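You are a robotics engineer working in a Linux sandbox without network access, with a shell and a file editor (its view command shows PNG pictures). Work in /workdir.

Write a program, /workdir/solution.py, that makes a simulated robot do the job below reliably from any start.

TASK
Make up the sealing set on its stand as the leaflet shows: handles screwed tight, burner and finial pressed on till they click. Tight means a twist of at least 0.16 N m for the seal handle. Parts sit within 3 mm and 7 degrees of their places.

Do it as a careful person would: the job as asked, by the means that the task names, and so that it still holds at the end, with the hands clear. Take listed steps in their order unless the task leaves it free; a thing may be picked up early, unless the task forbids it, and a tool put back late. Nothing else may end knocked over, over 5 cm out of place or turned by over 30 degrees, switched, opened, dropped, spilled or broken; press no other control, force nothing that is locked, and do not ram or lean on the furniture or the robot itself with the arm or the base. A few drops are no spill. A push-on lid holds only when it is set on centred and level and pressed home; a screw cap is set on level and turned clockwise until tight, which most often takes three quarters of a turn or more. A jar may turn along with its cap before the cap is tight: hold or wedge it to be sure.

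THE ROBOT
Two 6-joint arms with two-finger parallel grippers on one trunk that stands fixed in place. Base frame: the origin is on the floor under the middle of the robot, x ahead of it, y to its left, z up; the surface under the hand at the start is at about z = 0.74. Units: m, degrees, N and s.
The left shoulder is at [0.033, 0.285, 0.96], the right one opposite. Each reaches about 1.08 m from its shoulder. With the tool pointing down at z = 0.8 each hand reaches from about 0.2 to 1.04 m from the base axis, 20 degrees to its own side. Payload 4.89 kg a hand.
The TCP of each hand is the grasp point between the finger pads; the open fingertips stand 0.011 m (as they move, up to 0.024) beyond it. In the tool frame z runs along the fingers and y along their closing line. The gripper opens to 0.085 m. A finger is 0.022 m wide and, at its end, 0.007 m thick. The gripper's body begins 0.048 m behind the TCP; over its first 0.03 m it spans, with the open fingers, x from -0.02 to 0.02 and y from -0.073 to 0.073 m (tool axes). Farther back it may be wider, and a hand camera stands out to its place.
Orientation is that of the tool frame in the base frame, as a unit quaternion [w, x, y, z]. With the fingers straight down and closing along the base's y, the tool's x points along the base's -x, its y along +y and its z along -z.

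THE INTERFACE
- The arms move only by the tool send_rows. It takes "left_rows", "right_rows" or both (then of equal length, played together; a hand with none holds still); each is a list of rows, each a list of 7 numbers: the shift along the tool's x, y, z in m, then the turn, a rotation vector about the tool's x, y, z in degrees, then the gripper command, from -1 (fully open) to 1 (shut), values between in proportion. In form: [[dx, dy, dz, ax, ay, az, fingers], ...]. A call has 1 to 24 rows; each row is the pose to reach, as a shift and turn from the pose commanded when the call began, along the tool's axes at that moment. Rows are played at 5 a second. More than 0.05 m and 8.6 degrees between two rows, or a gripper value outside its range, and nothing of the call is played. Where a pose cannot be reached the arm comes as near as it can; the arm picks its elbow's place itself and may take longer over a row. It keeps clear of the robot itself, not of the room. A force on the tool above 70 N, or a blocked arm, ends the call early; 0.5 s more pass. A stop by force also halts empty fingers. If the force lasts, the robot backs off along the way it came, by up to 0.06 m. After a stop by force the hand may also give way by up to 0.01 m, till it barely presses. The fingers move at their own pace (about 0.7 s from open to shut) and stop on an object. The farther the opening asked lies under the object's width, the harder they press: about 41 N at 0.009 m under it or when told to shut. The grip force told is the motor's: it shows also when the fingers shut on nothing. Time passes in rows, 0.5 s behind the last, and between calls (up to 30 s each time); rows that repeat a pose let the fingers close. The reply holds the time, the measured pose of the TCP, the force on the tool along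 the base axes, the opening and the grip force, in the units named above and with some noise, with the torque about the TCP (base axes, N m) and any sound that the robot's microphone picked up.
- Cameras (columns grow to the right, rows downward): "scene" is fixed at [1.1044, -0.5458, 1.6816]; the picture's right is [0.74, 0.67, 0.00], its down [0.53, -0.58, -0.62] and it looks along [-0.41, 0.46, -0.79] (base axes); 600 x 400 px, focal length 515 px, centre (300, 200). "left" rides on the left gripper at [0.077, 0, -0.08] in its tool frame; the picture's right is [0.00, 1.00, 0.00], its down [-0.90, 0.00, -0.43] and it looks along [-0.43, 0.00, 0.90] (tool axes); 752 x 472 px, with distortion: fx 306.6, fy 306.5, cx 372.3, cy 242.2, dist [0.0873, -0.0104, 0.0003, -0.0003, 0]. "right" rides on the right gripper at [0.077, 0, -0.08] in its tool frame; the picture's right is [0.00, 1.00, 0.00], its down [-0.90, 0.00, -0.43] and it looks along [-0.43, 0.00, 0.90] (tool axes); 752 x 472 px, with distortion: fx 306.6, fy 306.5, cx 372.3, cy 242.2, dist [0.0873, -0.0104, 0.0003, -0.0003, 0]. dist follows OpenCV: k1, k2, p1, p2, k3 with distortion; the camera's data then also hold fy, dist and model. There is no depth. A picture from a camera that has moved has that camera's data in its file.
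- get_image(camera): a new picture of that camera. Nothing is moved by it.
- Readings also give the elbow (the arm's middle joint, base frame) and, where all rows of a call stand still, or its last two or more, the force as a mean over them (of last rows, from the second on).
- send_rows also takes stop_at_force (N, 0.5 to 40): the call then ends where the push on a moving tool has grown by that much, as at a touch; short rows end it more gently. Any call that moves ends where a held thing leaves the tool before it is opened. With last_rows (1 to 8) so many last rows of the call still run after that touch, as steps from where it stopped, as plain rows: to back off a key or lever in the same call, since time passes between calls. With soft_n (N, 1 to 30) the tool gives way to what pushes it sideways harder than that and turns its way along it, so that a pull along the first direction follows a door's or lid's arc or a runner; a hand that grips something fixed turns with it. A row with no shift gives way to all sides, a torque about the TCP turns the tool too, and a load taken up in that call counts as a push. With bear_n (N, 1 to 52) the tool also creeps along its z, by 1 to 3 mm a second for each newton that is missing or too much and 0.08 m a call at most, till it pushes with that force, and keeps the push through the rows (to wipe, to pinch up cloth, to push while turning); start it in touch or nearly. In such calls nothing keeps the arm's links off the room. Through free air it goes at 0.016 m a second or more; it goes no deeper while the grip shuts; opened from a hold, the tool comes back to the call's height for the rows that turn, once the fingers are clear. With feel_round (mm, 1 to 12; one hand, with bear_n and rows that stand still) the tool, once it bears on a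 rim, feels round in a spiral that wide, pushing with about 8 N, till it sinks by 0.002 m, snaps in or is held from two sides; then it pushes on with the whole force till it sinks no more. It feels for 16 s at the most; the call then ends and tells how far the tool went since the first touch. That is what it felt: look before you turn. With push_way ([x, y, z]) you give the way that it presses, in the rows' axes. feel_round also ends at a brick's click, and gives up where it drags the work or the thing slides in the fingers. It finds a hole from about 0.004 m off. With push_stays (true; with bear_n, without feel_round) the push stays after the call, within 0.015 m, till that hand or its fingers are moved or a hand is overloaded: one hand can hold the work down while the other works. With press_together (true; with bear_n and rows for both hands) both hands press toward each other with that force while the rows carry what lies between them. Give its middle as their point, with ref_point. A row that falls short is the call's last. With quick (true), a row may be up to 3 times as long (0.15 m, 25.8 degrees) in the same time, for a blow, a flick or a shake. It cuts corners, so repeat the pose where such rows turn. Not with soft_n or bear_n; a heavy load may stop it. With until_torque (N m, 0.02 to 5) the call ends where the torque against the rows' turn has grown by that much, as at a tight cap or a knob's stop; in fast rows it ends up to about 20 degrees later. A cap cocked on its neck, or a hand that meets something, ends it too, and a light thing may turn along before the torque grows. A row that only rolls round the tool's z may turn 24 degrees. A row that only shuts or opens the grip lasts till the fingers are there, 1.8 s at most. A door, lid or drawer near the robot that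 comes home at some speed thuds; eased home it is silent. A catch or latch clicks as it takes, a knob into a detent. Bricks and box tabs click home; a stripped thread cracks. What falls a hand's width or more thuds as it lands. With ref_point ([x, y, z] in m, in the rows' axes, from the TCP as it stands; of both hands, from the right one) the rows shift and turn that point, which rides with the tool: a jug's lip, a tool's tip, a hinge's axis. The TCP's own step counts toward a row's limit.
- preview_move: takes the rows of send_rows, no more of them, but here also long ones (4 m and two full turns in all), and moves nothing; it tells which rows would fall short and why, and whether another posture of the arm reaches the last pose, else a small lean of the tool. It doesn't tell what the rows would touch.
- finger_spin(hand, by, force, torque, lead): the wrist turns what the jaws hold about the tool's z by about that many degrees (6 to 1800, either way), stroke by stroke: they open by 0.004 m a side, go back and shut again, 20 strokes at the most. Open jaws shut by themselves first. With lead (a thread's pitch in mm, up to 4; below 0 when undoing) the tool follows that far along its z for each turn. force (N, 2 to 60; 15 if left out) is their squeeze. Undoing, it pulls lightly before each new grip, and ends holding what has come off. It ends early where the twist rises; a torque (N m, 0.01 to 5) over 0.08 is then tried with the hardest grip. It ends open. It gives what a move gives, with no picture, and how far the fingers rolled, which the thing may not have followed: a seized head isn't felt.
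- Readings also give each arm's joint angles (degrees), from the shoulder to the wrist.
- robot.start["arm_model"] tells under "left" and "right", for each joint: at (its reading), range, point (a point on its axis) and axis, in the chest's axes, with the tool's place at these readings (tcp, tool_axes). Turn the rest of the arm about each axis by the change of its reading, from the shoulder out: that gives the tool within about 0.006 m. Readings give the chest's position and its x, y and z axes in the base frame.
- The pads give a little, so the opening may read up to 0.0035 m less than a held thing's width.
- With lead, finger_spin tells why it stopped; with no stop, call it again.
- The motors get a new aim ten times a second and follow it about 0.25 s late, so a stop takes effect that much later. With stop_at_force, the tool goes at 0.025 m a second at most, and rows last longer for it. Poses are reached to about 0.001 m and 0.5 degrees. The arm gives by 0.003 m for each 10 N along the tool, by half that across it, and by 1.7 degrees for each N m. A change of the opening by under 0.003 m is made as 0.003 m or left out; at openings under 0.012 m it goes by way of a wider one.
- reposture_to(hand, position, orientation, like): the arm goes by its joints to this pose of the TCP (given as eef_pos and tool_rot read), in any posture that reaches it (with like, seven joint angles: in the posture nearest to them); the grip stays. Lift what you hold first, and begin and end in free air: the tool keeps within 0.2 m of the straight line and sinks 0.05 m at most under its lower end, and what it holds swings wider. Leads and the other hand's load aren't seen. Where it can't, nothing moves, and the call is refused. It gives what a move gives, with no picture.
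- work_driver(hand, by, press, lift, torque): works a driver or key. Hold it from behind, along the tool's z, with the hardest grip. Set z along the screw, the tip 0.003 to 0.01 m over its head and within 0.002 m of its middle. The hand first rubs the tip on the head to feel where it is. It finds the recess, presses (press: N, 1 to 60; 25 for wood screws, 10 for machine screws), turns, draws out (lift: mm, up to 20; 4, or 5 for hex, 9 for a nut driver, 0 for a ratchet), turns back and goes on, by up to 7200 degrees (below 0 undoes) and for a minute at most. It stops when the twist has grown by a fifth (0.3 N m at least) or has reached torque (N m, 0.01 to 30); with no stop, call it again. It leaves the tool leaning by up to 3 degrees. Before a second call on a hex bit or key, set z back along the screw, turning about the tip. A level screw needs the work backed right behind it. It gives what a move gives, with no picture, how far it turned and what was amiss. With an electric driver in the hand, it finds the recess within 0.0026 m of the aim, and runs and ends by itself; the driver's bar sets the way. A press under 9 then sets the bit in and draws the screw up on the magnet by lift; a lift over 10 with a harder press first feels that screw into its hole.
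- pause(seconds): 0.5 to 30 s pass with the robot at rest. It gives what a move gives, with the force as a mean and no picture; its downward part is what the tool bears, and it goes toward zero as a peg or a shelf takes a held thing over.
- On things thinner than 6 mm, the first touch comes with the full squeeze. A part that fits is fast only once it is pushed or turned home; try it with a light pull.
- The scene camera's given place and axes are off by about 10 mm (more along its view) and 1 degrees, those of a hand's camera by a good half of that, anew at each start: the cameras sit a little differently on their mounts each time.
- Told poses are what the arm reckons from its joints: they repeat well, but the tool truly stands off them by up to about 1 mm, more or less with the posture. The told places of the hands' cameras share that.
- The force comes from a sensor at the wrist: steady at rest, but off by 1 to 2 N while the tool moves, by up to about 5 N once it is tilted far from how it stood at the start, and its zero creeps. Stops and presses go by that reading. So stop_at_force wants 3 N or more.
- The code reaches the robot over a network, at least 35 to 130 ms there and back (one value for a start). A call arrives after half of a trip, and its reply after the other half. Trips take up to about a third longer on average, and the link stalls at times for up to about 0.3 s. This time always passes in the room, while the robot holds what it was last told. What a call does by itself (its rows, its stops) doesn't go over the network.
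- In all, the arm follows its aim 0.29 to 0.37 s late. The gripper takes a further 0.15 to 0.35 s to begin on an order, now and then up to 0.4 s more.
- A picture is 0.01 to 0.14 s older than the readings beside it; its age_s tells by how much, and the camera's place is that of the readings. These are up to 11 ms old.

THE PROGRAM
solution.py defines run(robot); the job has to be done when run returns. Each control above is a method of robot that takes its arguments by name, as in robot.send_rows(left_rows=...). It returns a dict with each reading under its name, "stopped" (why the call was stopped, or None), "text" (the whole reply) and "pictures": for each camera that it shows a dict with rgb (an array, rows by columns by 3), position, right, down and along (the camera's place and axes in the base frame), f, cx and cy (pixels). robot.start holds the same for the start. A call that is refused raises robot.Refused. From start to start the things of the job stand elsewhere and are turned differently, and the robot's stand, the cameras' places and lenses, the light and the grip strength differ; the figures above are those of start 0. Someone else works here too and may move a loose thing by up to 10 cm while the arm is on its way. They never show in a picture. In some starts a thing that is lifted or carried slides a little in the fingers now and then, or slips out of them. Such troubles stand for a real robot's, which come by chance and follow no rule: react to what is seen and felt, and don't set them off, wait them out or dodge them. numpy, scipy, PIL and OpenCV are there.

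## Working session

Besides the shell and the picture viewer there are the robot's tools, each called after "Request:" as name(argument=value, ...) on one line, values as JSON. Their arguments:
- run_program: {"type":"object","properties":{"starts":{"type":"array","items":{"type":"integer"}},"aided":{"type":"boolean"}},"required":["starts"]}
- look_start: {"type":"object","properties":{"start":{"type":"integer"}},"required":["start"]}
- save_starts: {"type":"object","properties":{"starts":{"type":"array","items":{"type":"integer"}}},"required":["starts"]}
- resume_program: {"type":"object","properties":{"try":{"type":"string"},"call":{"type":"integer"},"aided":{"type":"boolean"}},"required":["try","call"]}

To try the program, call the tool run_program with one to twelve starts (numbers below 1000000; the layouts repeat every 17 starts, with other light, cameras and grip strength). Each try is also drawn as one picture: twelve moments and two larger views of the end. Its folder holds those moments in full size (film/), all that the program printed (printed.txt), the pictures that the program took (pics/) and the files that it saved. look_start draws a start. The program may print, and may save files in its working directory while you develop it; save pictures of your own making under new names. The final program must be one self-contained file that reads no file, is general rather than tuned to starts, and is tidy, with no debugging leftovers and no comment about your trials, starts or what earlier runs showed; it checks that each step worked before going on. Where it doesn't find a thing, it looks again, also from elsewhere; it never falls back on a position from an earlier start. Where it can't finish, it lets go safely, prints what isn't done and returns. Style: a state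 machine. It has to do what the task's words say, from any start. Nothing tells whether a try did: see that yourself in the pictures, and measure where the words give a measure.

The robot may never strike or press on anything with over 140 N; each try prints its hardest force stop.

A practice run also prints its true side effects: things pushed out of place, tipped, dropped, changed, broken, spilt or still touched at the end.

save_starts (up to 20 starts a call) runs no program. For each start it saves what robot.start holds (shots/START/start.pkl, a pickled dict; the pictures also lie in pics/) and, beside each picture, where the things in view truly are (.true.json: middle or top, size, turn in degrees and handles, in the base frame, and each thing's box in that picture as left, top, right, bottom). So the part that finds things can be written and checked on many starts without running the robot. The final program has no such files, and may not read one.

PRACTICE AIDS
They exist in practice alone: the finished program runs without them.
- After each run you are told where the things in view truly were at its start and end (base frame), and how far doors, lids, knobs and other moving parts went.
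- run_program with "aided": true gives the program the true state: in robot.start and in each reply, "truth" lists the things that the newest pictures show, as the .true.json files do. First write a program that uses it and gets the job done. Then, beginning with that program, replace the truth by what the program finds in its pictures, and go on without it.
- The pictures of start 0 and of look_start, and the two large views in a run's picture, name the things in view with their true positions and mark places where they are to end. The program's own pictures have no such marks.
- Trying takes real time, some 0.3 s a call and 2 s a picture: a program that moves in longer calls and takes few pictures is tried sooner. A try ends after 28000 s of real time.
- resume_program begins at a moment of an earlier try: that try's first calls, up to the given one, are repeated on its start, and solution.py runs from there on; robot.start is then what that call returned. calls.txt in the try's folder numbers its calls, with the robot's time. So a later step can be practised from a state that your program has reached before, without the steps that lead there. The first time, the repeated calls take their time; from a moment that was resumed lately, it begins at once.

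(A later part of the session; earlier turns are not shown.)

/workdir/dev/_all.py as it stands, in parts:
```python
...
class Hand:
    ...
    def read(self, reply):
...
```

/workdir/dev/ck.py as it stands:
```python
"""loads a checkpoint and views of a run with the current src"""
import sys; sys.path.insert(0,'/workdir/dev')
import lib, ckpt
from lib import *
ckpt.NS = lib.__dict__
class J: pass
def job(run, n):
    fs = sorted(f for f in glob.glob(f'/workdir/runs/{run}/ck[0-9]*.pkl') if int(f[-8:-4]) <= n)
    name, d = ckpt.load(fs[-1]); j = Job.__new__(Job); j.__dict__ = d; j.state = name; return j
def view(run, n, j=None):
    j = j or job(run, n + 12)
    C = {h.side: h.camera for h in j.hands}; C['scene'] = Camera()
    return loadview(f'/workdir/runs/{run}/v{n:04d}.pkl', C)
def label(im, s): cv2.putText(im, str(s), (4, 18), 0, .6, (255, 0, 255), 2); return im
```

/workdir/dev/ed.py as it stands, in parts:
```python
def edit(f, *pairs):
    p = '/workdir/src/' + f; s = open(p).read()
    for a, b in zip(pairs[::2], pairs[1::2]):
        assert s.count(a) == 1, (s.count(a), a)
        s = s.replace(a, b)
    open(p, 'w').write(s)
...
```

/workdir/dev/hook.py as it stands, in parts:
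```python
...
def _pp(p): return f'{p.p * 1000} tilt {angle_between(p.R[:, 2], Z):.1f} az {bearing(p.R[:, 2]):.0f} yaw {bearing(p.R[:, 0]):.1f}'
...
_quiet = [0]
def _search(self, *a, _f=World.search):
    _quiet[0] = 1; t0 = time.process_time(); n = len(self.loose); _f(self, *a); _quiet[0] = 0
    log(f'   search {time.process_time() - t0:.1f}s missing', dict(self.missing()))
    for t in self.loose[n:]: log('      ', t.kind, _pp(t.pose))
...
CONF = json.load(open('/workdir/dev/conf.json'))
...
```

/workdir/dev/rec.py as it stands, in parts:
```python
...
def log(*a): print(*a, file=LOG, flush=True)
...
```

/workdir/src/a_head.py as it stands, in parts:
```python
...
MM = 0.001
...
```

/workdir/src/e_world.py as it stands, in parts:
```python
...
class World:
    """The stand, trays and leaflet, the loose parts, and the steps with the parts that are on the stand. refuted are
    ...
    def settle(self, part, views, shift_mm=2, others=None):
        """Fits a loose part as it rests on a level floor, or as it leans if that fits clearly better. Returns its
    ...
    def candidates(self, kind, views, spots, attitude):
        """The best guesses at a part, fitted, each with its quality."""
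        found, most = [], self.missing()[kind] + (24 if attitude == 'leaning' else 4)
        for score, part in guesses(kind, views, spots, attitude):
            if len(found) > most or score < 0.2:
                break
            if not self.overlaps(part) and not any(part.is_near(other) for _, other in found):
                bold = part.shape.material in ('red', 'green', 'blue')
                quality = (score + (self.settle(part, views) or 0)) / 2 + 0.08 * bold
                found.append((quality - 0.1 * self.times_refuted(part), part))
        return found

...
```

```bash
cd /workdir && cat src/f_plan.py
```

```text
# ---------------------------------------------------------------- planning

PITCHES = (0, 15, -15, 30, -30, 45, -45, 60, -60, 90, -90, 135, -135, 180)
SWEEP = np.array([0, 12, 25, 45, 70, 100]) * MM
STEEPEST = 56
RELEASE_TILTS = (0, 15, 30)


@dataclass
class Grasp:
    """The tool's pose in the part's frame, the width held, and the opening with which the fingers come and go. A part
    that is taken askew may stay up to skew wider between them."""
    tool: Pose
    width: float
    opening: float
    cost: float = 0.0
    skew: float = 0.0


def grasp_at(tip, pitch, width, play=4.5 * MM, cost=0.0):
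    R = tool_axes(0, pitch)
    return Grasp(Pose(tip - R[:, 2] * fingertip(width), R), width, width + 2 * play, cost)


@cache
def work_grasps(kind):
    """The ways to hold a part to screw or press it on: from straight above, or leaning for a longer reach."""
    height, width = np.multiply(SHAPES[kind].work, MM)
    return [grasp_at(Z * (height + 11 * MM * np.sin(np.radians(abs(pitch)))), pitch, width, 3.7 * MM * (width > 0),
                     abs(pitch) / 4) for pitch in (0, 8, -8, 15, -15, 22, -22)]


@cache
def grasps(kind):
    """The ways to hold a part across its axis, the best first."""
    shape, found = SHAPES[kind], []
    for (low, high, width, cost), pitch in itertools.product(shape.grips, PITCHES):
        axis = np.outer(np.arange(low + 0.25, high, 0.5), Z) * MM
        for across, height in itertools.product(range(-12, 13, 3), np.arange(low - 8, high + 8, 2 + (high > 70) * 3)):
            tip = np.array([across, 0, height]) * MM
            off_axis = np.clip(across, -4.5, 4.5) if shape.square and width > 10 and abs(pitch) == 45 else 0
            stretch = axis + off_axis * MM * X
            x, _, z = Pose(tip, tool_axes(0, pitch)).into(stretch).T / MM
            touched = (np.abs(x) < 8.5) & (z < -1) & (z > -35)
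            cover = touched.sum() / 2
            if cover < 4:
                continue
            lever = abs(stretch[touched, 2].mean() - shape.middle[2]) / MM
            merit = (cost + max(12 - cover, 0) ** 2 / 14 + (35 - cover) / 25 + lever / 30
                     + (abs(x[touched].mean()) + abs(off_axis)) / 3)
            for play, extra in ((4.5 * MM, 0), (2.5 * MM, 2)):
                grasp = grasp_at(tip, pitch, width * MM, play, merit + extra)
                skin = grasp.tool.into(shape.skin[::2])
                if (gripper(grasp.width + 2 * MM).distance(skin) > 0.5 * MM
                        and gripper(grasp.opening).distance(np.vstack([skin + Z * by for by in SWEEP[:4]])) > 2 * MM):
                    found.append(grasp)
    return sorted(found, key=lambda grasp: grasp.cost)


@cache
def skew_grasps(kind):
    """The ways to take a lying part askew or by its ends, to get it away from a wall."""
    shape, found = SHAPES[kind], []
    width = (shape.high - shape.low).min()
    for degrees, across, depth in itertools.product(range(0, 360, 10), range(-6, 7, 3), (3, 6)):
        R = turn(X, degrees) @ tool_axes(0, 90)
        x, y, _ = Pose(shape.middle, R).into(shape.skin).T
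        between_pads = y[np.abs(x - across * MM) < 14 * MM]
        span = np.ptp(between_pads)
        tcp = shape.middle + R @ [across * MM, between_pads.min() + span / 2, depth * MM - fingertip(span)]
        cost = 2 * span / width + (abs(across) - depth) / 3
        if span < OPEN - 6 * MM:
            found.append(Grasp(Pose(tcp, R), width, span + 6 * MM, cost, span - width))
    return sorted(found, key=lambda grasp: grasp.cost)


def equivalents(shape, pose, either_end=False):
    """The poses in which a part looks the same as in this one."""
    axis = pose.R[:, 2]
    lying = abs(axis[2]) < 0.9
    if lying and not shape.square:
        level = unit(cross(Z, axis))
        pose = Pose(pose.p, np.c_[cross(level, axis), level, axis])
    ends = [pose, pose @ shape.reversal] if either_end and shape.reversible else [pose]
    turns = np.arange(0, 360, 90 if shape.square else 10 if lying else 15)
    return [end @ flat_pose(0, 0, 0, degrees) for end in ends for degrees in turns]


def crowding(gap):
    return np.where(gap < 1.2 * MM, np.inf, np.maximum(6 - gap / MM, 0) ** 2 / 5)


def open_costs(poses, grasp, floors=0.0):
    """What the hand's lean and its nearness to the floor cost with the part at each of the poses."""
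    ups = np.reshape([pose.R[2] for pose in poses], (-1, 3))
    leans = np.degrees(np.arccos(np.clip(-ups @ grasp.tool.R[:, 2], -1, 1)))
    lowest = (ups @ grasp.tool.out(gripper(grasp.width).corners).T).min(axis=1) + [pose.p[2] for pose in poses]
    return np.where(leans > STEEPEST, np.inf, leans / 12 + crowding(lowest - floors))


def best_way(room, hand, poses, grasp, limit=np.inf):
    """Of the poses that a part may have, the one at which the hand comes and goes best with this grasp: its cost and
    the pose, or None if all cost more than limit."""
    least = open_costs(poses, grasp, room.world.floor(np.reshape([pose.p for pose in poses], (-1, 3))))
    best = None
    for k in np.argsort(least):
        if least[k] >= limit:
            break
        tool = poses[k] @ grasp.tool
        cost = angle_between(tool.R[:, 2], -Z) / 12
        if cost + crowding(room.hand_gap(tool, grasp.width, ())) >= limit or not (arm := posture(hand.side, tool)):
            continue
        _, _, elbow, _, _, wrist = arm[0]
        cost += max(35 - elbow, 0) / 10 + abs(wrist) / 250 + 3 * sum(map(tool.is_near, room.world.shunned))
        if cost >= limit:
            continue
        back = -tool.R[:, 2]
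        arms = [arm, *(posture(hand.side, tool.shifted(way)) for way in (0.06 * Z, 0.06 * back, 0.11 * back))]
        if not all(arms[:3]):
            continue
        gap = room.hand_gap(tool, grasp.opening, np.outer(SWEEP, back))
        if cost + crowding(gap) < limit:
            gap = min(gap, room.hand_gap(tool, grasp.width, np.outer(SWEEP, Z)),
                      *(room.arm_gap(arm[1]) - 8 * MM for arm in arms if arm))
            if cost + crowding(gap) < limit:
                limit = cost + crowding(gap)
                best = limit, poses[k]
    return best


def stroke_room(room, hand, pose, grasp):
    """How far the hand can turn a part about its axis from this pose: anticlockwise and clockwise."""
    def is_free(degrees):
        tool = pose @ flat_pose(0, 0, 0, degrees) @ grasp.tool
        arm = posture(hand.side, tool)
        return (arm and arm[0][2] > 22 and room.arm_gap(arm[1]) > 8 * MM
                and room.hand_gap(tool, grasp.opening, [-Z * 8 * MM]) > 1.5 * MM)
    return [8 * len(list(itertools.takewhile(is_free, way * np.arange(8, 360, 8)))) for way in (1, -1)]


def best_screwing(room, hand, poses, grasp, limit=np.inf):
    """As best_way, for the pose from which the hand can turn the part farthest."""
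    if way := best_way(room, hand, poses, grasp, limit):
        back, on = stroke_room(room, hand, way[1], grasp)
        cost = way[0] + 600 / max(back + on, 1) - 1.7
        for degrees in range(back, -1, -8) if back + on > 60 and cost < limit else ():
            if start := best_way(room, hand, [way[1] @ flat_pose(0, 0, 0, degrees)], grasp):
                return cost, start[1]
    return None


@dataclass
class Move:
    """One move of a part, from pick to goal. If it isn't final, the goal is a free place from which to go on."""
    cost: float
    hand: Hand
    part: Thing
    grasp: Grasp
    pick: Pose
    goal: Pose
    final: bool


def best_move(room, hand, part, choices, goals, final, limit):
    """The cheapest move with a grasp that suits both the part as it is and a goal; None if none is under limit."""
    picks = equivalents(part.shape, part.pose, either_end=True)
    best_goal = best_screwing if final and part.kind == 'handle' else best_way
    best = None
    for grasp in choices:
        if grasp.cost >= limit:
            break
        if pick := best_way(room, hand, picks, grasp, limit - grasp.cost):
            if goal := best_goal(room, hand, goals, grasp, limit - grasp.cost - pick[0]):
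                limit = grasp.cost + pick[0] + goal[0]
                best = Move(limit, hand, part, grasp, pick[1], goal[1], final)
    return best


def reaches(hand, point, spare=0.0):
    """Whether the hand gets over a point with its fingers straight down."""
    outward = unit((point - shoulder(hand.side)) * [1, 1, 0])
    return all(posture(hand.side, Pose(point + spare * outward + Z * height, tool_axes(bearing(outward))))
               for height in (0.04, 0.16))


def free_spots(world, room, hands, near):
    """The roomiest level places between the trays or in them that all the hands reach."""
    points = grid_of(world.stand.pose.p, 0.4, 0.02)
    ahead = world.seal_tray.pose.R[:, 0]
    offsets = points - world.stand.pose.p
    points = points[(offsets @ ahead > -0.22) & (offsets @ ahead < 0.12) & (np.abs(offsets @ cross(Z, ahead)) < 0.33)]
    points[:, 2] = world.floor(points)
    space = np.min([room.tree.query(points + Z * height)[0] for height in (0.005, 0.04)], axis=0)
    order = np.argsort(-np.minimum(space, 0.07) + 0.05 * np.linalg.norm(points - near, axis=1))
    spots = []
    for point in points[order[space[order] > 0.03]]:
        if (len(spots) < 3 and all(length(point - spot) > 0.05 for spot in spots)
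                and all(reaches(hand, point, 0.02) for hand in hands)):
            spots.append(point)
    return spots


def on_foot(kind, tilt):
    """Poses in which a part stands on z = 0: flat, or on the edge of its foot if it falls upright from that tilt."""
    shape = SHAPES[kind]
    return [Pose().turned(turn(Y, degrees), np.sign(degrees) * shape.high * X) for degrees in {tilt, -tilt}
            if tilt < 0.52 * bearing((shape.middle[2], shape.high[0]))]


def standing_at(kind, spots, tilt):
    return [pose @ foot for foot in on_foot(kind, tilt) for spot in spots
            for pose in equivalents(SHAPES[kind], Pose(spot))]


@cache
def righting_grasps(kind):
    """For either side of the camera, the best grasp with which to stand a lying part up on an open floor, and what
    it costs apart from the pick."""
    def least(poses, grasp):
        return open_costs(poses, grasp).min(initial=np.inf)

    lying = [resting_poses(kind, 'lying')[0] @ flat_pose(0, 0, 0, yaw) for yaw in (0, 180)]
    costs = [(grasp, grasp.cost + min(least(on_foot(kind, tilt), grasp) + tilt / 6 for tilt in RELEASE_TILTS))
             for grasp in grasps(kind)]
    costs.sort(key=lambda entry: entry[1] + least(lying, entry[0]))
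    return [next(entry for entry in costs if side * entry[0].tool.R[0, 2] > 0) for side in (1, -1)]


def lying_at(room, hand, kind, spots):
    """Poses in which a part lies on a spot so that the hand can then stand it up, and what that would cost."""
    shape, options = SHAPES[kind], []
    rests = [pose for pose in resting_poses(kind, 'lying') if abs(pose.R[2, 2]) < 0.2]
    for spot, rest, (grasp, cost) in itertools.product(spots, rests[::len(rests) // 8], righting_grasps(kind)):
        if room.part_gap(rest.shifted(spot + Z * MARGIN).out(shape.skin)) > 8 * MM:
            if way := best_way(room, hand, equivalents(shape, rest.shifted(spot), either_end=True), grasp):
                options.append((way[0] + cost + 1, way[1]))
    options = sorted(options, key=lambda option: option[0])[:4]
    poses = [pose for _, rest in options for pose in equivalents(shape, rest, either_end=True)]
    return poses, options[0][0] if options else np.inf


def free_goals(room, hand, kind, spots):
    """The ways to put a part down for a hand to take it anew: sets of poses, each with what it costs later on."""
    standing = [(standing_at(kind, spots, tilt), tilt / 6) for tilt in RELEASE_TILTS]
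    return [*standing, lying_at(room, hand, kind, spots)]


def plan_step(world, hands, step):
    """Plans to put a part straight on the stand. Failing that, to stand it up or to lay it down in a free place.
    None if no part can be got at."""
    seats = equivalents(SHAPES[step.kind], world.seat(step, step.rest))
    parts = [part for part in world.loose if part.kind == step.kind]
    in_the_way = [part for part in parts if np.linalg.norm((part.skin - seats[0].p)[:, :2], axis=1).min() < 0.02]
    parts = [(part, Room(world, part)) for part in in_the_way or parts]
    choices = work_grasps(step.kind) if step.kind == 'handle' else grasps(step.kind)
    best = None
    for (part, room), hand in itertools.product(parts, hands):
        switch = 0 if hand is hands[0] else 1.5
        if move := best_move(room, hand, part, choices, seats, True, best.cost - switch if best else 20):
            best, move.cost = move, move.cost + switch
    nearest = min(hands, key=lambda hand: length(shoulder(hand.side) - seats[0].p))
    for family in (grasps, skew_grasps):
        if best:
            break
        for (part, room), hand in itertools.product(parts, hands):
            finisher = hand if reaches(hand, seats[0].p) else nearest
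            options = free_goals(room, finisher, step.kind, free_spots(world, room, {hand, finisher}, part.middle))
            for goals, later in options if family is grasps else options[-1:]:
                limit = (best.cost if best else 40) - later
                if move := best_move(room, hand, part, family(step.kind), goals, False, limit):
                    best, move.cost = move, move.cost + later
    return best


def plan_aside(world, move, held):
    """Plans to put down a part that is in the fingers: in a free place, or else where it came from."""
    room = Room(world, move.part)
    grasp = Grasp(held.inverse(), move.grasp.width, move.grasp.opening)
    spots = free_spots(world, room, [move.hand], move.hand.aim.p)
    ways = (best_way(room, move.hand, goals, grasp) for goals, _ in free_goals(room, move.hand, move.part.kind, spots))
    cost, goal = next(filter(None, ways), (move.cost, move.pick))
    return Move(cost, move.hand, move.part, move.grasp, move.pick, goal, False)


def plan_fastening(world, hands, part):
    """The hand and grasp with which to screw or press a part that is set on."""
    room, poses = Room(world, part), equivalents(part.shape, part.pose)
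    best_goal = best_screwing if part.kind == 'handle' else best_way
    moves = [Move(way[0] + grasp.cost + 1.5 * switch, hand, part, grasp, way[1], way[1], True)
             for (switch, hand), grasp in itertools.product(enumerate(hands), work_grasps(part.kind))
             if (way := best_goal(room, hand, poses, grasp))]
    if not moves:
        raise Trouble('there is no room to fasten the part')
    return min(moves, key=lambda move: move.cost)
```

```bash
cd /workdir && cat src/g_job.py
```

```text
# ---------------------------------------------------------------- the job

TIGHT = 0.25
THREAD_LEAD = 1 * MM
MOST_SETBACKS = 12


class State(Enum):
    SURVEY = auto()     # find the stand, trays, leaflet and parts, and calibrate the cameras
    CHOOSE = auto()     # take the next step of the leaflet
    FIND = auto()       # look again for parts that aren't where they were
    PLAN = auto()       # choose the part, the hand and the grasp
    APPROACH = auto()   # go over the part and look at it
    GRASP = auto()
    CARRY = auto()      # go over the goal and look at it and at the part in the fingers
    INSERT = auto()
    SET_DOWN = auto()   # put the part in a free place, to take it anew
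    SCREW = auto()
    PRESS = auto()
    CHECK = auto()      # see that the part is home
    INSPECT = auto()    # see that the whole set is in place
    RECOVER = auto()
    FINISH = auto()
    END = auto()


class Job:
    def __init__(self, robot):
        self.robot, self.world = robot, World()
        self.hands = [Hand(robot, 'left'), Hand(robot, 'right')]
        self.step = self.move = self.held = self.last_seen = None
        self.surveyed, self.setbacks, self.inspections, self.slid = False, 0, 0, 0.0

    def run(self, state=State.SURVEY):
        while state is not State.END:
            try:
                state = getattr(self, state.name.lower())()
            except (Trouble, self.robot.Refused) as trouble:
                print(f'{self.step.name if self.step else "survey"}, {state.name}: {trouble}')
                state = State.END if state is State.FINISH else State.RECOVER
        undone = [step.name for step in self.world.steps if not step.done]
        print('Not done: ' + ', '.join(undone) if undone else 'The sealing set is made up.')

    # -------- moving and looking

    @property
    def hand(self):
        return self.hands[0]

    def go(self, goal):
        """Takes the working hand to a pose by a free way, with room under what it holds in case that slides."""
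        if self.held is None:
            self.hand.travel(*Room(self.world).route(self.hand, goal))
        else:
            part = self.move.part
            load = self.held.out(part.shape.skin[::3])
            load = np.vstack([load, load - goal.R[2] * self.slack(goal)])
            self.hand.travel(*Room(self.world, part).route(self.hand, goal, load), speed=0.05)

    def slack(self, tool):
        """How far the held part can slide down and still be held, with the tool at this pose."""
        top = (tool @ self.held).out(self.move.part.shape.skin)[:, 2].max()
        return np.clip(top - tool.out(Z * fingertip(self.move.grasp.width))[2] - 4 * MM, 0, 40 * MM)

    def park(self):
        sign = SIGN[self.hand.side]
        self.go(Pose((0.36, 0.6 * sign, 1.13), tool_axes(30 * sign)))

    def use(self, hand):
        if hand is not self.hand:
            self.park()
            self.hands.reverse()

    def use_nearest(self, place):
        if not reaches(self.hand, place):
            self.use(min(self.hands, key=lambda hand: length(shoulder(hand.side) - place)))

    def look_at_scene(self):
        return View(self.robot.get_image(camera='scene')['pictures']['scene'], Camera())

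    def look_at(self, target, yaw, distance, pitch=0):
        self.hand.asked = OPEN
        self.go(vantage(self.hand.side, target, yaw, distance, pitch))
        return self.hand.look()

    def look_round(self, target, distance=0.27):
        """Pictures from three sides, a little different after each setback."""
        wrist = posture(self.hand.side, self.hand.aim)
        way = 1 if wrist and wrist[0][5] > 0 else -1
        swerve = 17 * (self.setbacks % 3)
        return [self.look_at(target, way * yaw + swerve, distance) for yaw in (-110, 0, 110)]

    def hover(self, part, grasp):
        """The pose from which the hand goes straight along its fingers to a grasp."""
        tool = part.pose @ grasp.tool
        tips = tool.out(Z * fingertip(grasp.opening))
        rise = max(part.skin[:, 2].max() + 0.02, TABLE_Z + 0.075, tips[2] + 0.03) - tips[2]
        return within_reach(self.hand.side, tool.shifted(tool.R[:, 2] * max(rise / tool.R[2, 2], -0.11)))

    def close_in(self, part, grasp):
        """From the hover pose, goes round the part and shuts the fingers."""
        hand, tool = self.hand, part.pose @ grasp.tool
        way = tool.R[:, 2] * min((tool.p - hand.aim.p) @ tool.R[:, 2], 0.08)
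        hand.travel(tool.shifted(-way), speed=0.03)
        if hand.feel(way, 5) and length(hand.pose.p - tool.p) > 1.5 * MM:
            raise Trouble('the fingers met something on their way')
        hand.fingers(SHUT)
        if grasp.width and not hand.holds(grasp):
            raise Trouble(f'the fingers shut to {hand.opening / MM:.0f} mm, not on the part')

    def let_go(self, part, grasp):
        hand = self.hand
        hand.fingers(grasp.opening)
        self.held = None
        back = -hand.aim.R[:, 2]
        clear = part.skin[:, 2].max() + 0.02 - hand.aim.out(Z * fingertip(grasp.opening))[2]
        hand.travel(within_reach(hand.side, hand.aim.shifted(back * np.clip(clear / back[2], 0.03, 0.1))), speed=0.03)

    def forget(self, part):
        self.last_seen = part.middle
        self.world.refuted.append(part)
        self.world.loose = [other for other in self.world.loose if other is not part]

    # -------- states

    def survey(self):
        world = self.world
        scene = self.look_at_scene()
        first_views = [scene, *(hand.look() for hand in self.hands)]
        for hand in self.hands:
            hand.travel(within_reach(hand.side, hand.aim.raised(1.1)))
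        self.find_stand(first_views)
        areas = []
        for hand in sorted(self.hands, key=lambda each: each.side != 'right'):
            self.use(hand)
            kind = TRAYS[hand.side]
            beside = world.stand.pose.p - 0.27 * Y if kind == 'seal tray' else world.seal_tray.pose.out(0.53 * Y)
            overview = self.look_at(beside, 0, 0.4)
            within = 0.11 + 0.03 * self.setbacks
            world.find_tray(kind, [overview], beside, within)
            if kind == 'seal tray' and kind in world.fixtures:
                world.find_leaflet([scene, overview])
            areas.append((world.stand.pose.p, self.calibrate_camera()))
            scene = self.look_at_scene()
            overview.update()
            near = world.fixtures[kind].pose.p if kind in world.fixtures else beside
            views = self.look_round(near + 0.02 * Z)
            if not world.find_tray(kind, [overview, *views], near, within):
                raise Trouble(f'the {kind} is not in sight')
            areas.append((world.fixtures[kind].pose.p, [overview, *views]))
            if kind == 'seal tray':
                align(scene, world.stand)
                world.find_leaflet([scene, overview, *views])
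        world.search(*areas[1:])
        self.surveyed = True
        return State.CHOOSE

    def find_stand(self, views):
        for yaw in (0, -40, 40):
            stands = [Thing('stand', flat_pose(0.75, 0.05, TABLE_Z)) for _ in views]
            scores = [match(stand, [view], 0.36, 180, 5 * MM) for stand, view in zip(stands, views)]
            if max(scores) > 0.5:
                self.world.fixtures['stand'] = stands[np.argmax(scores)]
                return
            self.hand.travel(vantage(self.hand.side, np.array([0.75, 0, TABLE_Z]), yaw, 0.45))
            views = [self.hand.look()]
        raise Trouble('the stand is not in sight')

    def calibrate_camera(self):
        stand, views = self.world.stand, []
        for distance in (0.25, 0.3):
            views += self.look_round(stand.middle, distance)
            views.append(self.look_at(stand.middle, 30, distance, 25))
            if calibrate(stand, views):
                return views
        raise Trouble(f'the {self.hand.side} camera cannot be calibrated on the stand')

    def choose(self):
        world = self.world
        step = next((step for step in world.steps if not step.done), None)
        if step is None:
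            return State.INSPECT
        if step is not self.step:
            self.step, self.setbacks, world.shunned = step, 0, []
        if self.last_seen is not None or not world.has_part(step):
            return State.FIND
        return self.fastening() if step.part else State.PLAN

    def fastening(self):
        if self.step.kind == 'handle':
            return State.SCREW
        return State.PRESS if SHAPES[self.step.kind].work else State.CHECK

    def find(self):
        world, step = self.world, self.step
        middle = world.stand.pose.p
        places = [] if self.last_seen is None else [self.last_seen]
        places += [*(world.fixtures[kind].pose.p for kind in TRAYS.values()), middle]
        places += [middle + [ahead, aside, 0] for ahead in (0.17, -0.2) for aside in (0, 0.3, -0.3)]
        self.last_seen = None
        for place in places:
            for part in self.look_over(place):
                if part.kind == step.kind and part.tilt > 1 and length((part.middle - place)[:2]) > 0.05:
                    world.loose = [other for other in world.loose if other is not part]
                    self.look_over(part.middle)
            if not world.missing()[step.kind]:
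                break
        if not world.has_part(step):
            raise Trouble('the part is nowhere to be seen')
        return State.CHOOSE

    def look_over(self, place):
        """Brings what is known of the things round a place up to date. Returns the parts newly found."""
        world, step, place = self.world, self.step, np.array([*place[:2], TABLE_Z + 0.02])
        self.use_nearest(place)
        views = self.look_round(place, 0.29)
        for kind in TRAYS.values():
            if length(world.fixtures[kind].pose.p - place) < 0.25:
                world.find_tray(kind, views, world.fixtures[kind].pose.p)
        if length(world.stand.pose.p - place) < 0.25 and world.refit_stand(views) and not step.part:
            seated = Thing(step.kind, world.seat(step, step.rest))
            if (world.fit_seated(seated, views) or 0) > 0.6 and abs(world.height_of(seated) - step.rest) < 2:
                step.part = seated
        for part in world.review(views, place, 0.2):
            world.loose.remove(part)
        return world.search((place, views), dropped=step.kind)

    def plan(self):
        self.move = plan_step(self.world, self.hands, self.step)
        if self.move is None:
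            for part in [part for part in self.world.loose if part.kind == self.step.kind]:
                self.forget(part)
            raise Trouble('no part can be got at')
        self.move.part.pose = self.move.pick
        return State.APPROACH

    def approach(self):
        world, part, grasp = self.world, self.move.part, self.move.grasp
        self.use(self.move.hand)
        self.hand.asked = grasp.opening
        world.shunned.append(part.pose @ grasp.tool)
        self.go(self.hover(part, grasp))
        view = self.hand.look()
        if world.track(part, view) < (0.25 if world.times_refuted(part) else 0.45):
            self.forget(part)
            raise Trouble('the part is not where it was')
        if angle_between(part.axis, self.move.pick.R[:, 2]) > 45:
            raise Trouble('the part lies the other way round')
        if (gone := world.review([view], part.middle, 0.11)) and not self.setbacks:
            self.last_seen = gone[0].middle
            raise Trouble(f'a {gone[0].kind} nearby is not where it was')
        if not best_way(Room(world, part), self.hand, [part.pose], grasp):
            raise Trouble('there is less room for the fingers than there seemed to be')
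        return State.GRASP

    def grasp(self):
        hand, part, grasp = self.hand, self.move.part, self.move.grasp
        self.close_in(part, grasp)
        held = grasp.tool.inverse()
        self.held = held.shifted((hand.pose.into(part.middle) - held.out(part.shape.middle)) * [1, 0, 1])
        self.slid = 0.0
        self.lift_out()
        return State.CARRY

    def lift_out(self):
        """Lifts the held part straight up, out of any hole and off any pin."""
        hand, entry = self.hand, self.world.seat(self.step, self.step.entry).p
        foot = (hand.aim @ self.held).p
        rise = max(0.02, entry[2] + 0.008 - foot[2] if length((foot - entry)[:2]) < 0.02 else 0)
        hand.travel(hand.aim.shifted(Z * rise), speed=0.015)

    def carry(self):
        world, hand, move, step = self.world, self.hand, self.move, self.step
        part, before, tool = move.part, world.stand.pose, move.goal @ self.held.inverse()
        rise = max(25 * MM, self.slack(tool) + 5 * MM) + (step.depth if move.final else 0)
        self.go(within_reach(hand.side, tool.shifted(Z * rise)))
        view = hand.look()
        if not hand.holds(move.grasp):
            raise Trouble('the part has slipped out')
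        slanted = min(move.pick.R[2, 2], move.goal.R[2, 2]) < 0.99
        self.held = fit_held(part, self.held, view, world.things(part), self.slack(tool), slanted)
        self.slid += (move.goal @ self.held.inverse()).p[2] - tool.p[2]
        if not move.final:
            world.review([view], move.goal.p, 0.11)
            return State.SET_DOWN
        if not world.refit_stand([view]):
            self.last_seen = world.stand.middle
            raise Trouble('the stand is not clearly seen')
        if step.on:
            world.fit_seated(step.on.part, [view], rise_mm=0)
        seat = world.seat(step, step.rest)
        shift = length(seat.p - move.goal.p)
        move.goal = Pose(seat.p, seat.R @ before.R.T @ move.goal.R)
        if shift > 8 * MM:
            raise Trouble('the stand has been moved')
        return State.INSERT

    def insert(self):
        """Lowers the part until it bears. On the rim it feels round; in the opening it pushes till it is down."""
        hand, move, step = self.hand, self.move, self.step
        seated = move.goal @ self.held.inverse()
        hand.clicked = False
        hand.travel(seated.shifted(Z * (step.depth + self.slack(seated) + 5 * MM)), speed=0.02)
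        before = np.inf
        for attempt in range(5):
            short = self.lower_to(seated.p[2])
            if short + self.slid < step.depth / 2 or (abs(short) < step.depth / 2 if step.on else self.is_caught()):
                if short < 2.5 * MM or before - short < 0.5 * MM:
                    break
                before = short
                hand.rest(4, bear_n=10, push_way=hand.downward())
            elif attempt < 2:
                hand.rest(4, bear_n=10, feel_round=3 + attempt, push_way=hand.downward())
            else:
                raise Trouble('the part does not go in')
        self.world.loose.remove(move.part)
        step.part, move.part.pose = move.part, move.goal
        if step.kind == 'handle':
            return State.SCREW
        self.let_go(move.part, move.grasp)
        return State.CHECK if hand.clicked else self.fastening()

    def lower_to(self, height):
        """Lowers the tool until the part bears, which it should at the height. Returns how far above that it does."""
        hand, hanging = self.hand, self.hand.force[2]
        for _ in range(20):
            touched = hand.feel(Z * min(height - 2.5 * MM - hand.aim.p[2], -2.5 * MM), 4, 3 * MM)
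            if not hand.holds(self.move.grasp):
                raise Trouble('the part has slipped out')
            if touched or hand.force[2] - hanging > 3:
                return hand.pose.p[2] - height
        raise Trouble('there is nothing under the part')

    def is_caught(self):
        """Whether the part meets something to either side, as it does in its hole or on its pin."""
        hand, middle, pushes = self.hand, self.hand.aim.shifted(Z * MM), []
        for side in (1, -1, 0):
            hand.play([middle @ Pose(side * 2.5 * MM * Y)] * 4)
            pushes.append(hand.force @ middle.R[:, 1])
        return min(pushes[2] - pushes[0], pushes[1] - pushes[2]) > 1.5

    def set_down(self):
        hand, move, part = self.hand, self.move, self.move.part
        resting = move.goal @ self.held.inverse()
        hand.travel(resting.shifted(Z * (self.slack(resting) + 8 * MM)), speed=0.02)
        self.lower_to(resting.p[2])
        part.pose = move.goal
        if part.tilt < 45:
            part.pose = part.pose.turned(swing(part.axis, Z), min(part.skin, key=lambda point: point[2]))
        self.let_go(part, move.grasp)
        self.setbacks += 1
        return State.CHOOSE if self.setbacks <= MOST_SETBACKS else State.FINISH

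    def take_hold(self):
        """Grips a part that is set on, to fasten it."""
        move = self.move = plan_fastening(self.world, self.hands, self.step.part)
        move.part.pose = move.pick
        self.use(move.hand)
        self.hand.asked = move.grasp.opening
        self.go(self.hover(move.part, move.grasp))
        self.see_seated(self.step.home - 2.5, self.step.rest + 4)
        self.close_in(move.part, move.grasp)

    def screw(self):
        """Turns the handle in long strokes until the twist rises, then bit by bit until it is tight."""
        if self.held is None:
            self.take_hold()
        self.held = None
        hand, part, grasp = self.hand, self.step.part, self.move.grasp
        back, on = stroke_room(Room(self.world, part), hand, hand.aim @ grasp.tool.inverse(), grasp)
        span, idle, turned, bits = back + on, hand.torque[2], 0, 0
        while not bits or hand.torque[2] - idle < TIGHT:
            if turned > 11 * 360 or span < 40:
                raise Trouble('the handle does not get tight')
            if on < (4 if bits else 20):
                on += self.regrip(min(64, span - on) if bits else span - on)
                continue
            before = hand.aim
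            if bits:
                self.twist(4, rests=2)
                bits = bits + 1 if bits < 12 or hand.torque[2] - idle > 0.08 else 0
            elif not self.twist(on, until_torque=0.1):
                bits = 1
            stroke = wrap(-bearing((hand.aim.R @ before.R.T)[:, 0]) - 168) + 168
            on, turned = on - stroke, turned + max(stroke, 4)
        part.pose.p[2] = self.world.seat(self.step, self.step.home).p[2]
        self.let_go(part, grasp)
        return State.CHECK

    def twist(self, degrees, rests=0, lead=THREAD_LEAD, **options):
        """Turns the hand clockwise about the handle's axis, following the thread down."""
        tool = self.move.grasp.tool
        rows = int(np.ceil(abs(degrees) / (21 if tool.R[2, 2] < -0.999 else 8)))
        axis = self.hand.aim @ tool.inverse()
        poses = [axis @ flat_pose(0, 0, -lead * by / 360, -by) @ tool for by in np.arange(1, rows + 1) * degrees / rows]
        return self.hand.play(poses + poses[-1:] * rests, **options)

    def regrip(self, degrees):
        hand, grasp = self.hand, self.move.grasp
        hand.fingers(grasp.opening)
        if not self.twist(-degrees, rests=1, lead=0):
            raise Trouble('the hand cannot turn back')
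        hand.fingers(SHUT)
        if not hand.holds(grasp):
            raise Trouble('the handle is no longer between the fingers')
        return degrees

    def press(self):
        """Bears down on the part, harder each time, until it clicks."""
        self.take_hold()
        hand, step = self.hand, self.step
        hand.clicked = False
        hand.feel(-Z * 8 * MM, 4, 2 * MM)
        for newtons in (15, 25, 35, 45, 52):
            if not hand.clicked:
                hand.rest(6, bear_n=newtons, push_way=hand.downward())
        self.let_go(step.part, self.move.grasp)
        if not hand.clicked:
            raise Trouble('the part does not click')
        step.part.pose.p[2] = self.world.seat(step, step.home).p[2]
        return State.CHECK

    def see_seated(self, lowest, highest):
        """Sees that the step's part is in its place, between two heights (mm). If it isn't, it counts as loose."""
        world, step, part = self.world, self.step, self.step.part
        back, asked = self.hand.aim, self.hand.asked
        for second_look in (False, True):
            views = self.look_round(part.middle, 0.22) if second_look else [self.hand.look()]
            seen = part.at(part.pose)
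            like = world.fit_seated(seen, views, apart=part) or 0
            if like > 0.4 and lowest < world.height_of(seen) < highest:
                part.pose = seen.pose
                if second_look:
                    self.hand.asked = asked
                    self.go(back)
                return
        step.part = None
        if like > 0.5:
            world.loose.append(seen)
        self.last_seen = part.middle
        raise Trouble('the part is not in its place')

    def check(self):
        step = self.step
        self.see_seated(step.home - 3, step.home + 2.5)
        step.part.pose.p[2] = self.world.seat(step, step.home).p[2]
        step.done = True
        return State.CHOOSE

    def inspect(self):
        """Takes up again the steps whose parts have left the stand."""
        world = self.world
        self.inspections += 1
        self.use_nearest(world.stand.pose.p)
        views = self.look_round(world.stand.middle + 0.03 * Z, 0.3)
        world.refit_stand(views)
        for step in world.steps:
            like = world.fit_seated(step.part.at(step.part.pose), views, apart=step.part)
            if like is not None and like < 0.2:
                step.part, step.done = None, False
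        complete = all(step.done for step in world.steps)
        return State.FINISH if complete or self.inspections > 2 else State.CHOOSE

    def recover(self):
        hand, move = self.hand, self.move
        self.setbacks += 1
        if self.setbacks > MOST_SETBACKS:
            return State.FINISH
        if not self.surveyed:
            return State.SURVEY
        hand.rest()
        if self.held is not None and hand.holds(move.grasp):
            self.lift_out()
            if self.setbacks % 2 == 0:
                self.world.shunned.append(move.goal @ move.grasp.tool)
                self.move = plan_aside(self.world, move, self.held)
            return State.CARRY
        self.withdraw()
        return State.CHOOSE

    def withdraw(self):
        """Opens the fingers and draws the hand back from whatever it is near."""
        hand = self.hand
        if self.held is not None:
            self.move.part.pose = hand.pose @ self.held
            self.forget(self.move.part)
            self.held = None
        if hand.asked == SHUT:
            hand.fingers(hand.opening + 7 * MM)
        if hand.aim.p[2] < TABLE_Z + 0.13:
            self.last_seen = hand.aim.p if self.last_seen is None else self.last_seen
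            hand.travel(within_reach(hand.side, hand.aim.shifted(-0.06 * hand.aim.R[:, 2])), speed=0.02)

    def finish(self):
        """Puts down what is still held and takes the hand clear."""
        if self.held is not None and self.hand.holds(self.move.grasp):
            self.move = plan_aside(self.world, self.move, self.held)
            self.carry()
            self.set_down()
        self.withdraw()
        if self.world.fixtures:
            self.park()
        return State.END


def run(robot):
    Job(robot).run()
```

```bash
cd /workdir && cat dev/hook.py dev/t_fp.py dev/t_find.py dev/sh.sh dev/build.sh; cat dev/ed.py
```

```text
# ---- dev hook
import sys, os, json, traceback
sys.path.insert(0, '/workdir/dev')
import ckpt
ckpt.NS = globals()
def _pp(p): return f'{p.p * 1000} tilt {angle_between(p.R[:, 2], Z):.1f} az {bearing(p.R[:, 2]):.0f} yaw {bearing(p.R[:, 0]):.1f}'
def _wrap(owner, name, say):
    f = getattr(owner, name) if owner else globals()[name]
    def g(*a, **k):
        t0 = time.process_time(); before = [x.pose for x in a if isinstance(x, Thing)]
        r = f(*a, **k)
        m = say(r, before, *a, **k)
        if m: log(f'   {name} {time.process_time() - t0:.1f}s:', m)
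        return r
    if owner: setattr(owner, name, g)
    else: globals()[name] = g
_quiet = [0]
def _search(self, *a, _f=World.search):
    _quiet[0] = 1; t0 = time.process_time(); n = len(self.loose); _f(self, *a); _quiet[0] = 0
    log(f'   search {time.process_time() - t0:.1f}s missing', dict(self.missing()))
    for t in self.loose[n:]: log('      ', t.kind, _pp(t.pose))
World.search = _search
_wrap(World, 'settle', lambda r, b, w, part, *a, **k: None if _quiet[0] else f'{part.kind} like {r if r is None else round(r, 2)} d={(part.pose.p - b[0].p) * 1000} tilt {part.tilt:.0f}')
_wrap(World, 'fit_seated', lambda r, b, w, part, *a, **k: f'{part.kind} like {r if r is None else round(r, 2)} d={(part.pose.p - b[0].p) * 1000} at {w.stand.pose.into(part.pose.p) * 1000}')
_wrap(World, 'refit_stand', lambda r, b, w, *a: f'{r} {_pp(w.stand.pose)}')
_wrap(World, 'find_tray', lambda r, b, w, kind, *a: f'{kind} {r} {_pp(w.fixtures[kind].pose) if kind in w.fixtures else None}')
_wrap(World, 'find_leaflet', lambda r, b, w, *a: _pp(w.fixtures['leaflet'].pose))
_wrap(None, 'calibrate', lambda r, b, stand, views: f'{r} {views[0].camera.mount} {_pp(stand.pose)} wood {views[0].camera.wood}')
_wrap(None, 'fit_held', lambda r, b, part, held, view, others, *a: f'd={(r.out(part.shape.middle) - held.out(part.shape.middle)) * 1000} turn={Rotation.from_matrix(r.R @ held.R.T).as_rotvec(degrees=True)} sup={support([trace(view, part, others, 1.5)], part.pose)}')
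def _move(m, *a):
    if m is None: return "None"
    tip = m.grasp.tool.out(Z * fingertip(m.grasp.width)) * 1000
    return f'{m.hand.side} cost {m.cost:.1f} pitch {angle_between(m.grasp.tool.R[:, 2], -Z):.0f} tip {tip} open {m.grasp.opening * 1000:.1f} final {m.final} pick {_pp(m.pick)} goal {_pp(m.goal)}'
for _n in ('plan_step', 'plan_aside', 'plan_fastening'): _wrap(None, _n, _move)
_print = print
def print(*a, **k):
    _print(*a, **k)
    if 'file' not in k: log('!!!', *a)
CONF = json.load(open('/workdir/dev/conf.json'))
class DevJob(Job):
    def __getattribute__(self, name):
        f = object.__getattribute__(self, name)
        if name.upper() in State.__members__ and sys._getframe(1).f_code.co_name == 'run':
            def g():
                n = self.robot.n
                log(f'== {name.upper()} [{self.step.name if self.step else ""}] after call {n}')
                if not os.path.exists(f'ck{n:04d}.pkl'): ckpt.save((name, dict(self.__dict__)), f'ck{n:04d}.pkl')
                if self.step and CONF.get('until') and self.step.name.startswith(CONF['until']): raise SystemExit
                return f()
            return g
        return f
def run(robot):
    rec = Rec(robot)
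    if 'scene' in robot.start.get('pictures', {}): pickle.dump(dict(robot.start), open('start.pkl', 'wb'))
    job = DevJob.__new__(DevJob)
    try:
        if robot.start.get('time_s', 0) > 0:
            name, job.__dict__ = ckpt.load(CONF['resume'], rec)
            rec.n = int(CONF['resume'][-8:-4])
            job.run(State[name.upper()])
        else:
            job.__init__(rec); job.run()
    except SystemExit: pass
    except Exception: print(traceback.format_exc()[-900:])
    ckpt.save(('end', dict(job.__dict__)), 'ckend.pkl')
    print('time', rec.last['time_s'], 'calls', rec.n)
_wrap(Job, 'lower_to', lambda r, b, j, *a: f'short {r * 1000:.1f} slid {j.slid * 1000:.1f}')
_wrap(Job, 'is_caught', lambda r, b, j: f'{r}')

if CONF.get('drop'):
    _D = {'rng': None, 'armed': False, 'had': set()}
    def _carry(self, _f=Job.carry):
        if _D['rng'] is None: _D['rng'] = np.random.default_rng([CONF.get('seed', 0), int(abs(self.world.stand.pose.p[0]) * 1e6)])
        if self.step.name not in _D['had']:
            _D['had'].add(self.step.name)
            _D['armed'] = _D['rng'].uniform() < CONF['drop'].get(self.step.kind.split()[-1], 0)
        return _f(self)
    Job.carry = _carry
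    def _play(self, poses, _f=Hand.play, **o):
        if not (_D['armed'] and o.get('quick')): return _f(self, poses, **o)
        _D['armed'] = False
        k = min(int(_D['rng'].integers(len(poses))), 20); batch = (poses + poses[-1:] * 4)[:k + 4]
        steps = [self.aim.inverse() @ p for p in batch]
        log('   FORCED DROP at row', k, 'of', len(poses))
        rows = [[*s.p.tolist(), *Rotation.from_matrix(s.R).as_rotvec(degrees=True).tolist(), 1.0 if i < k else float(1 - 2 * (self.opening + .005) / OPEN)] for i, s in enumerate(steps)]
        self.read(self.robot.send_rows(**{self.side + '_rows': rows}, quick=True)); self.lose_aim(); self.rest(1)
        return False
    Hand.play = _play
    def _finish(self, _f=Job.finish):
        st, W = self.step, self.world
        if not st or st.done or self.inspections: return _f(self)
        _f(self); log('!!! SKIPPED', st.name)
        out = [s for s in W.steps if s.place == st.place and not s.done]
        W.steps = [s for s in W.steps if not any(s is o for o in out)]
        return State.CHOOSE
    Job.finish = _finish
"""best false candidates: search for each kind in FIND views with all known parts in place"""
from ck import *
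import re
k=0; S={}
for d in sorted(glob.glob('/workdir/runs/0[12][09]*')):
    run=os.path.basename(d)
    if not os.path.exists(d+'/ckend.pkl'): continue
    L=open(d+'/log.txt').read()
    for m in re.finditer(r'== FIND \[([^]]*)\] after call (\d+)\n((?:#.*\n)*)(?:   .*\n)*   search.*missing \{\}\n(?:   .*\n)*== CHOOSE.* (\d+)\n',L):
        k+=1
        if k%2!=int(sys.argv[1]): continue
        j0=job(run,int(m[2])); j=job(run,int(m[4])); W=j.world; R=W.stand.pose.R
        if np.abs(R@R.T-np.eye(3)).max()>.002 or j0.last_seen is None: continue
        V=[view(run,int(n),j) for n in re.findall(r'#(\d+) picture',m[3])]
        spots=grid_of(np.array([*j0.last_seen[:2],0]),.2,2*MM); spots[:,2]=W.floor(spots)
        for kind in ('ferrule','snuffer','finial'):
            for att in ('standing','lying')+('leaning',)*(k%6<2):
                c=[(q,p) for q,p in W.candidates(kind,V,spots,att) if not W.overlaps(p)]
                q,p=max(c,key=lambda e:e[0],default=(0,None)); S.setdefault((kind,att),[]).append(round(float(q),2))
                if q>.48: print(run,m[2],kind,att,round(q,2),p.middle*1000,round(p.tilt),flush=True)
for k,v in S.items(): print(k,len(v),sorted(v)[-4:])
"""search on the first place(s) of each recorded FIND"""
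from ck import *
import re
ims=[]; k=0
def ortho(W):
    R=W.stand.pose.R; good=flat_pose(*W.stand.pose.p[:2],TABLE_Z,bearing(R[:,0])); return np.abs(R@R.T-np.eye(3)).max()<.01
for d in sorted(glob.glob(f'/workdir/runs/{sys.argv[1]}')):
    run=os.path.basename(d); L=open(d+'/log.txt').read()
    for m in re.finditer(r'(stopped on its way|slipped out)\n== RECOVER.*\n(?:#.*\n)*(?:== CHOOSE.*\n)?== FIND \[([^]]*)\] after call (\d+)\n((?:#.*\n)*)',L):
        k+=1
        if k%2!=int(sys.argv[2]): continue
        n0=int(m[3]); j=job(run,n0); W=j.world; st=j.step
        if len(sys.argv)>3 and f'{run[9:]}:{n0}' not in sys.argv[3:]: continue
        if not ortho(W): continue
        V=[view(run,int(n),j) for n in re.findall(r'#(\d+) picture',m[4])]; j.use_nearest=lambda p:0; j.look_round=lambda *a:V
        had=list(W.loose); t0=time.time(); j.look_over(np.array([*j.last_seen[:2],TABLE_Z+.02])); new=[p for p in W.loose if not any(p is h for h in had)]
        if st.part: continue
        print(run[9:],n0,st.name,'%.0fs'%(time.time()-t0),*['%s t%.0f z%.0f d%.0f %.2f'%(p.kind,p.tilt,(p.skin[:,2].min()-W.floor(p.middle[None])[0])*1000,length((p.middle-j.last_seen)[:2])*1000,likeness(p,V,W.things(p)) or 0) for p in new],dict(W.missing()) or '',flush=True)
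        for p in new:
            if p.tilt>0: ims.append(label(cv2.resize(overlay(V[1],[p],p.middle,int(p.shape.size*1000)+18,4),(190,190),interpolation=cv2.INTER_AREA),f'{run[9:]} {n0}'))
pickle.dump(ims,open(f'/tmp/ims{sys.argv[2]}.pkl','wb'))
sh () 
{ 
    awk -v a="$2" -v b="$3" '$0~a{f=1} f&&$0~b{exit} f' runs/$1/log.txt | awk '/picture/{p=p" "$1;next} /^#/{next} /settle|find_tray|refit_stand|== (CHOOSE|RECOVER|PLAN)/{next} {print $0 (p?"  <"p">":""); p=""}' | cut -c1-${W:-190}
}
#!/bin/bash
# build.sh        -> dev build with logging;  build.sh final -> plain
cd /workdir
if [ "$1" = final ]; then cat src/*.py > solution.py; else cat src/*.py dev/rec.py dev/hook.py > solution.py; fi
python -c "import ast;ast.parse(open('solution.py').read())" && wc -l solution.py
def edit(f, *pairs):
    p = '/workdir/src/' + f; s = open(p).read()
    for a, b in zip(pairs[::2], pairs[1::2]):
        assert s.count(a) == 1, (s.count(a), a)
        s = s.replace(a, b)
    open(p, 'w').write(s)
def swap(f, start, end, new):
    p = '/workdir/src/' + f; s = open(p).read()
    assert s.count(start) == 1, (s.count(start), start)
    i = s.index(start); j = s.index(end, i + len(start)) if end else len(s)
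    open(p, 'w').write(s[:i] + new + s[j:])
```

```bash
cd /workdir/dev && echo '{}' > conf.json && python - <<'E'
from ed import *
edit('e_world.py', """                bold = part.shape.material in ('red', 'green', 'blue')
                quality = (score + (self.settle(part, views) or 0)) / 2 + 0.08 * bold
""", """                bold = part.shape.material in ('red', 'green', 'blue')
                vague = attitude == 'leaning' and part.shape.size < 20 * MM
                quality = (score + (self.settle(part, views) or 0)) / 2 + 0.08 * bold - 0.1 * vague
""")
s=open('hook.py').read()
s=s.replace("""def _search(self, *a, _f=World.search):
    _quiet[0] = 1; t0 = time.process_time(); n = len(self.loose); _f(self, *a); _quiet[0] = 0
""","""def _search(self, *a, _f=World.search, **k):
    _quiet[0] = 1; t0 = time.process_time(); n = len(self.loose); r = _f(self, *a, **k); _quiet[0] = 0
""").replace("""log('      ', t.kind, _pp(t.pose))
""","""log('      ', t.kind, _pp(t.pose))
    return r
""").replace("""                return f()
""","""                if self.robot.last['time_s'] > CONF.get('cap', 2200): raise SystemExit
                return f()
""")
open('hook.py','w').write(s)
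E
cat rec.py; cat t_sv.py; (timeout 560 python t_sv.py '01[569]*' 0 > /tmp/sv0.txt 2>&1 & timeout 560 python t_sv.py '01[569]*' 1 > /tmp/sv1.txt 2>&1; wait); cat /tmp/sv0.txt /tmp/sv1.txt | cut -c1-200
```

```text
# ---- dev recorder
import pickle, time
np.set_printoptions(precision=2, suppress=True, linewidth=200)
LOG = open('log.txt', 'w')
def log(*a): print(*a, file=LOG, flush=True)
class Rec:
    def __init__(s, robot):
        s.robot = robot; s.start = robot.start; s.Refused = robot.Refused; s.n = 0; s.last = robot.start
    def __getattr__(s, name):
        def call(**kw):
            r = getattr(s.robot, name)(**kw); s.n += 1
            if name == 'get_image':
                d = dict(r); d['last'] = {k: v for k, v in s.last.items() if k != 'pictures'}
                pickle.dump(d, open(f'v{s.n:04d}.pkl', 'wb')); log(f'#{s.n} picture', kw['camera'])
            elif name != 'preview_move':
                s.last = r
                side = kw.get('hand') or ('left' if 'left_rows' in kw else 'right')
                ex = [l for l in r['text'].split('\n') if not l.startswith(('left_', 'right_', 'chest', 'time_s', 'hardest', 'stops so')) and 'joints allow' not in l]
                o = {k: v for k, v in kw.items() if 'rows' not in k and k != 'hand'}
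                log(f"#{s.n} t={r['time_s']} {name[:6]} {side[0]} {len(kw.get(side + '_rows', []))} {o if o != {'quick': True} else 'q'} p={np.array(r[side + '_eef_pos']) * 1000} F={r[side + '_force']} T={r[side + '_ft_torque']} w={r[side + '_grip_width'] * 1000:.1f}/{r[side + '_grip_force']}", *ex)
            return r
        return call
"""search on the recorded surveys"""
from ck import *
import re
for f in sorted(glob.glob(f'/workdir/runs/{sys.argv[1]}/log.txt'))[int(sys.argv[2])::2]:
    run=f.split('/')[-2]; L=open(f).read(); m=re.search(r'== CHOOSE \[\] after call (\d+)',L)
    j=job(run,int(m[1])); W=j.world; W.loose=[]; W.refuted=[]
    pics=[(int(n),c) for n,c in re.findall(r'#(\d+) picture (left|right)',L[:m.start()])][-16:]
    V={c:[view(run,n,j) for n,cc in pics if cc==c] for c in SIGN}
    for c in V: V[c][0].camera.wood=wood_colour(W.stand,V[c][1:5])
    A=(W.seal_tray.pose.p,V['right'][:1]+V['right'][5:]),(W.stand.pose.p,V['left'][1:5]),(W.fixtures['lamp tray'].pose.p,V['left'][:1]+V['left'][5:])
    t0=time.time(); W.search(*A)
    print(run,'%.0fs'%(time.time()-t0),len(W.loose),dict(W.missing()),[(p.kind,round(p.tilt)) for p in W.loose if p.tilt>1],flush=True)
015_start13 8s 19 {} []
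015_start2 21s 19 {} [('handle', 86)]
015_start5 16s 19 {} [('handle', 86)]
015_start8 19s 19 {} [('handle', 86)]
016_start21 19s 19 {} [('handle', 86)]
016_start27 17s 19 {} [('handle', 86)]
019_start20 13s 19 {} []
019_start24 18s 19 {} [('handle', 86)]
015_start15 18s 19 {} [('handle', 86)]
015_start3 7s 19 {} []
015_start7 23s 19 {} [('handle', 86)]
015_start9 37s 19 {} [('handle', 86)]
016_start23 25s 19 {} [('handle', 86)]
016_start32 18s 19 {} [('handle', 86)]
019_start22 21s 19 {} [('handle', 86)]
019_start33 21s 19 {} [('handle', 86)]
```

```bash
cd /workdir/dev && (timeout 570 python t_find.py '020*' 0 > /tmp/f0.txt 2>&1 & timeout 570 python t_find.py '020*' 1 > /tmp/f1.txt 2>&1; wait); cat /tmp/f0.txt /tmp/f1.txt | sort -n -k1,1 -k2,2 | cut -c1-160
```

```text
34 67 die 2 1s die t0 z0 d90 0.84 
34 128 ferrule 2 0s ferrule t0 z0 d46 0.95 
34 158 ferrule 3 0s ferrule t0 z0 d36 0.94 
34 187 handle 1 0s handle t0 z0 d100 0.98 
34 243 handle 2 0s handle t0 z0 d17 0.95 
34 354 lamp 45s lamp t100 z-10 d7 0.73 
34 498 lamp 0s lamp t0 z0 d31 0.85 
34 528 burner 1s burner t0 z0 d131 0.79 
34 603 red spool 0s red spool t0 z0 d47 0.95 
34 633 finial 10s {'finial': 1}
35 53 die 1 18s die t18 z-10 d6 0.75 
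35 83 die 2 2s die t90 z0 d131 0.91 
35 183 ferrule 3 1s ferrule t0 z0 d140 0.95 
35 253 handle 2 0s handle t0 z0 d68 0.75 
35 377 lamp 38s lamp t100 z-10 d7 0.82 
35 507 lamp 39s lamp t136 z-16 d12 0.86 
35 610 burner 1s burner t0 z0 d145 0.86 
36 52 die 1 53s die t51 z-1 d59 0.88 
36 87 die 2 65s die t48 z-14 d9 0.88 
36 296 die 3 3s die t90 z0 d116 0.88 
36 352 ferrule 3 0s 
36 424 handle 3 0s 
36 509 lamp 1s lamp t0 z0 d91 0.88 
36 540 burner 29s {'burner': 1}
36 636 snuffer 1s snuffer t0 z0 d68 0.96 
36 666 green spool 1s green spool t0 z0 d113 0.96 
36 696 red spool 0s red spool t26 z0 d69 0.95 
36 726 finial 0s finial t0 z0 d127 0.94 
36 798 baton 3 (green) 11s green baton t74 z-3 d194 0.79 
42 83 die 3 55s die t77 z4 d175 0.65 
42 157 ferrule 3 13s {'ferrule': 1}
42 390 handle 1 0s 
42 511 lamp 1s lamp t0 z0 d66 0.86 
42 540 burner 27s {'burner': 1}
42 624 snuffer 15s snuffer t90 z0 d109 0.75 
```

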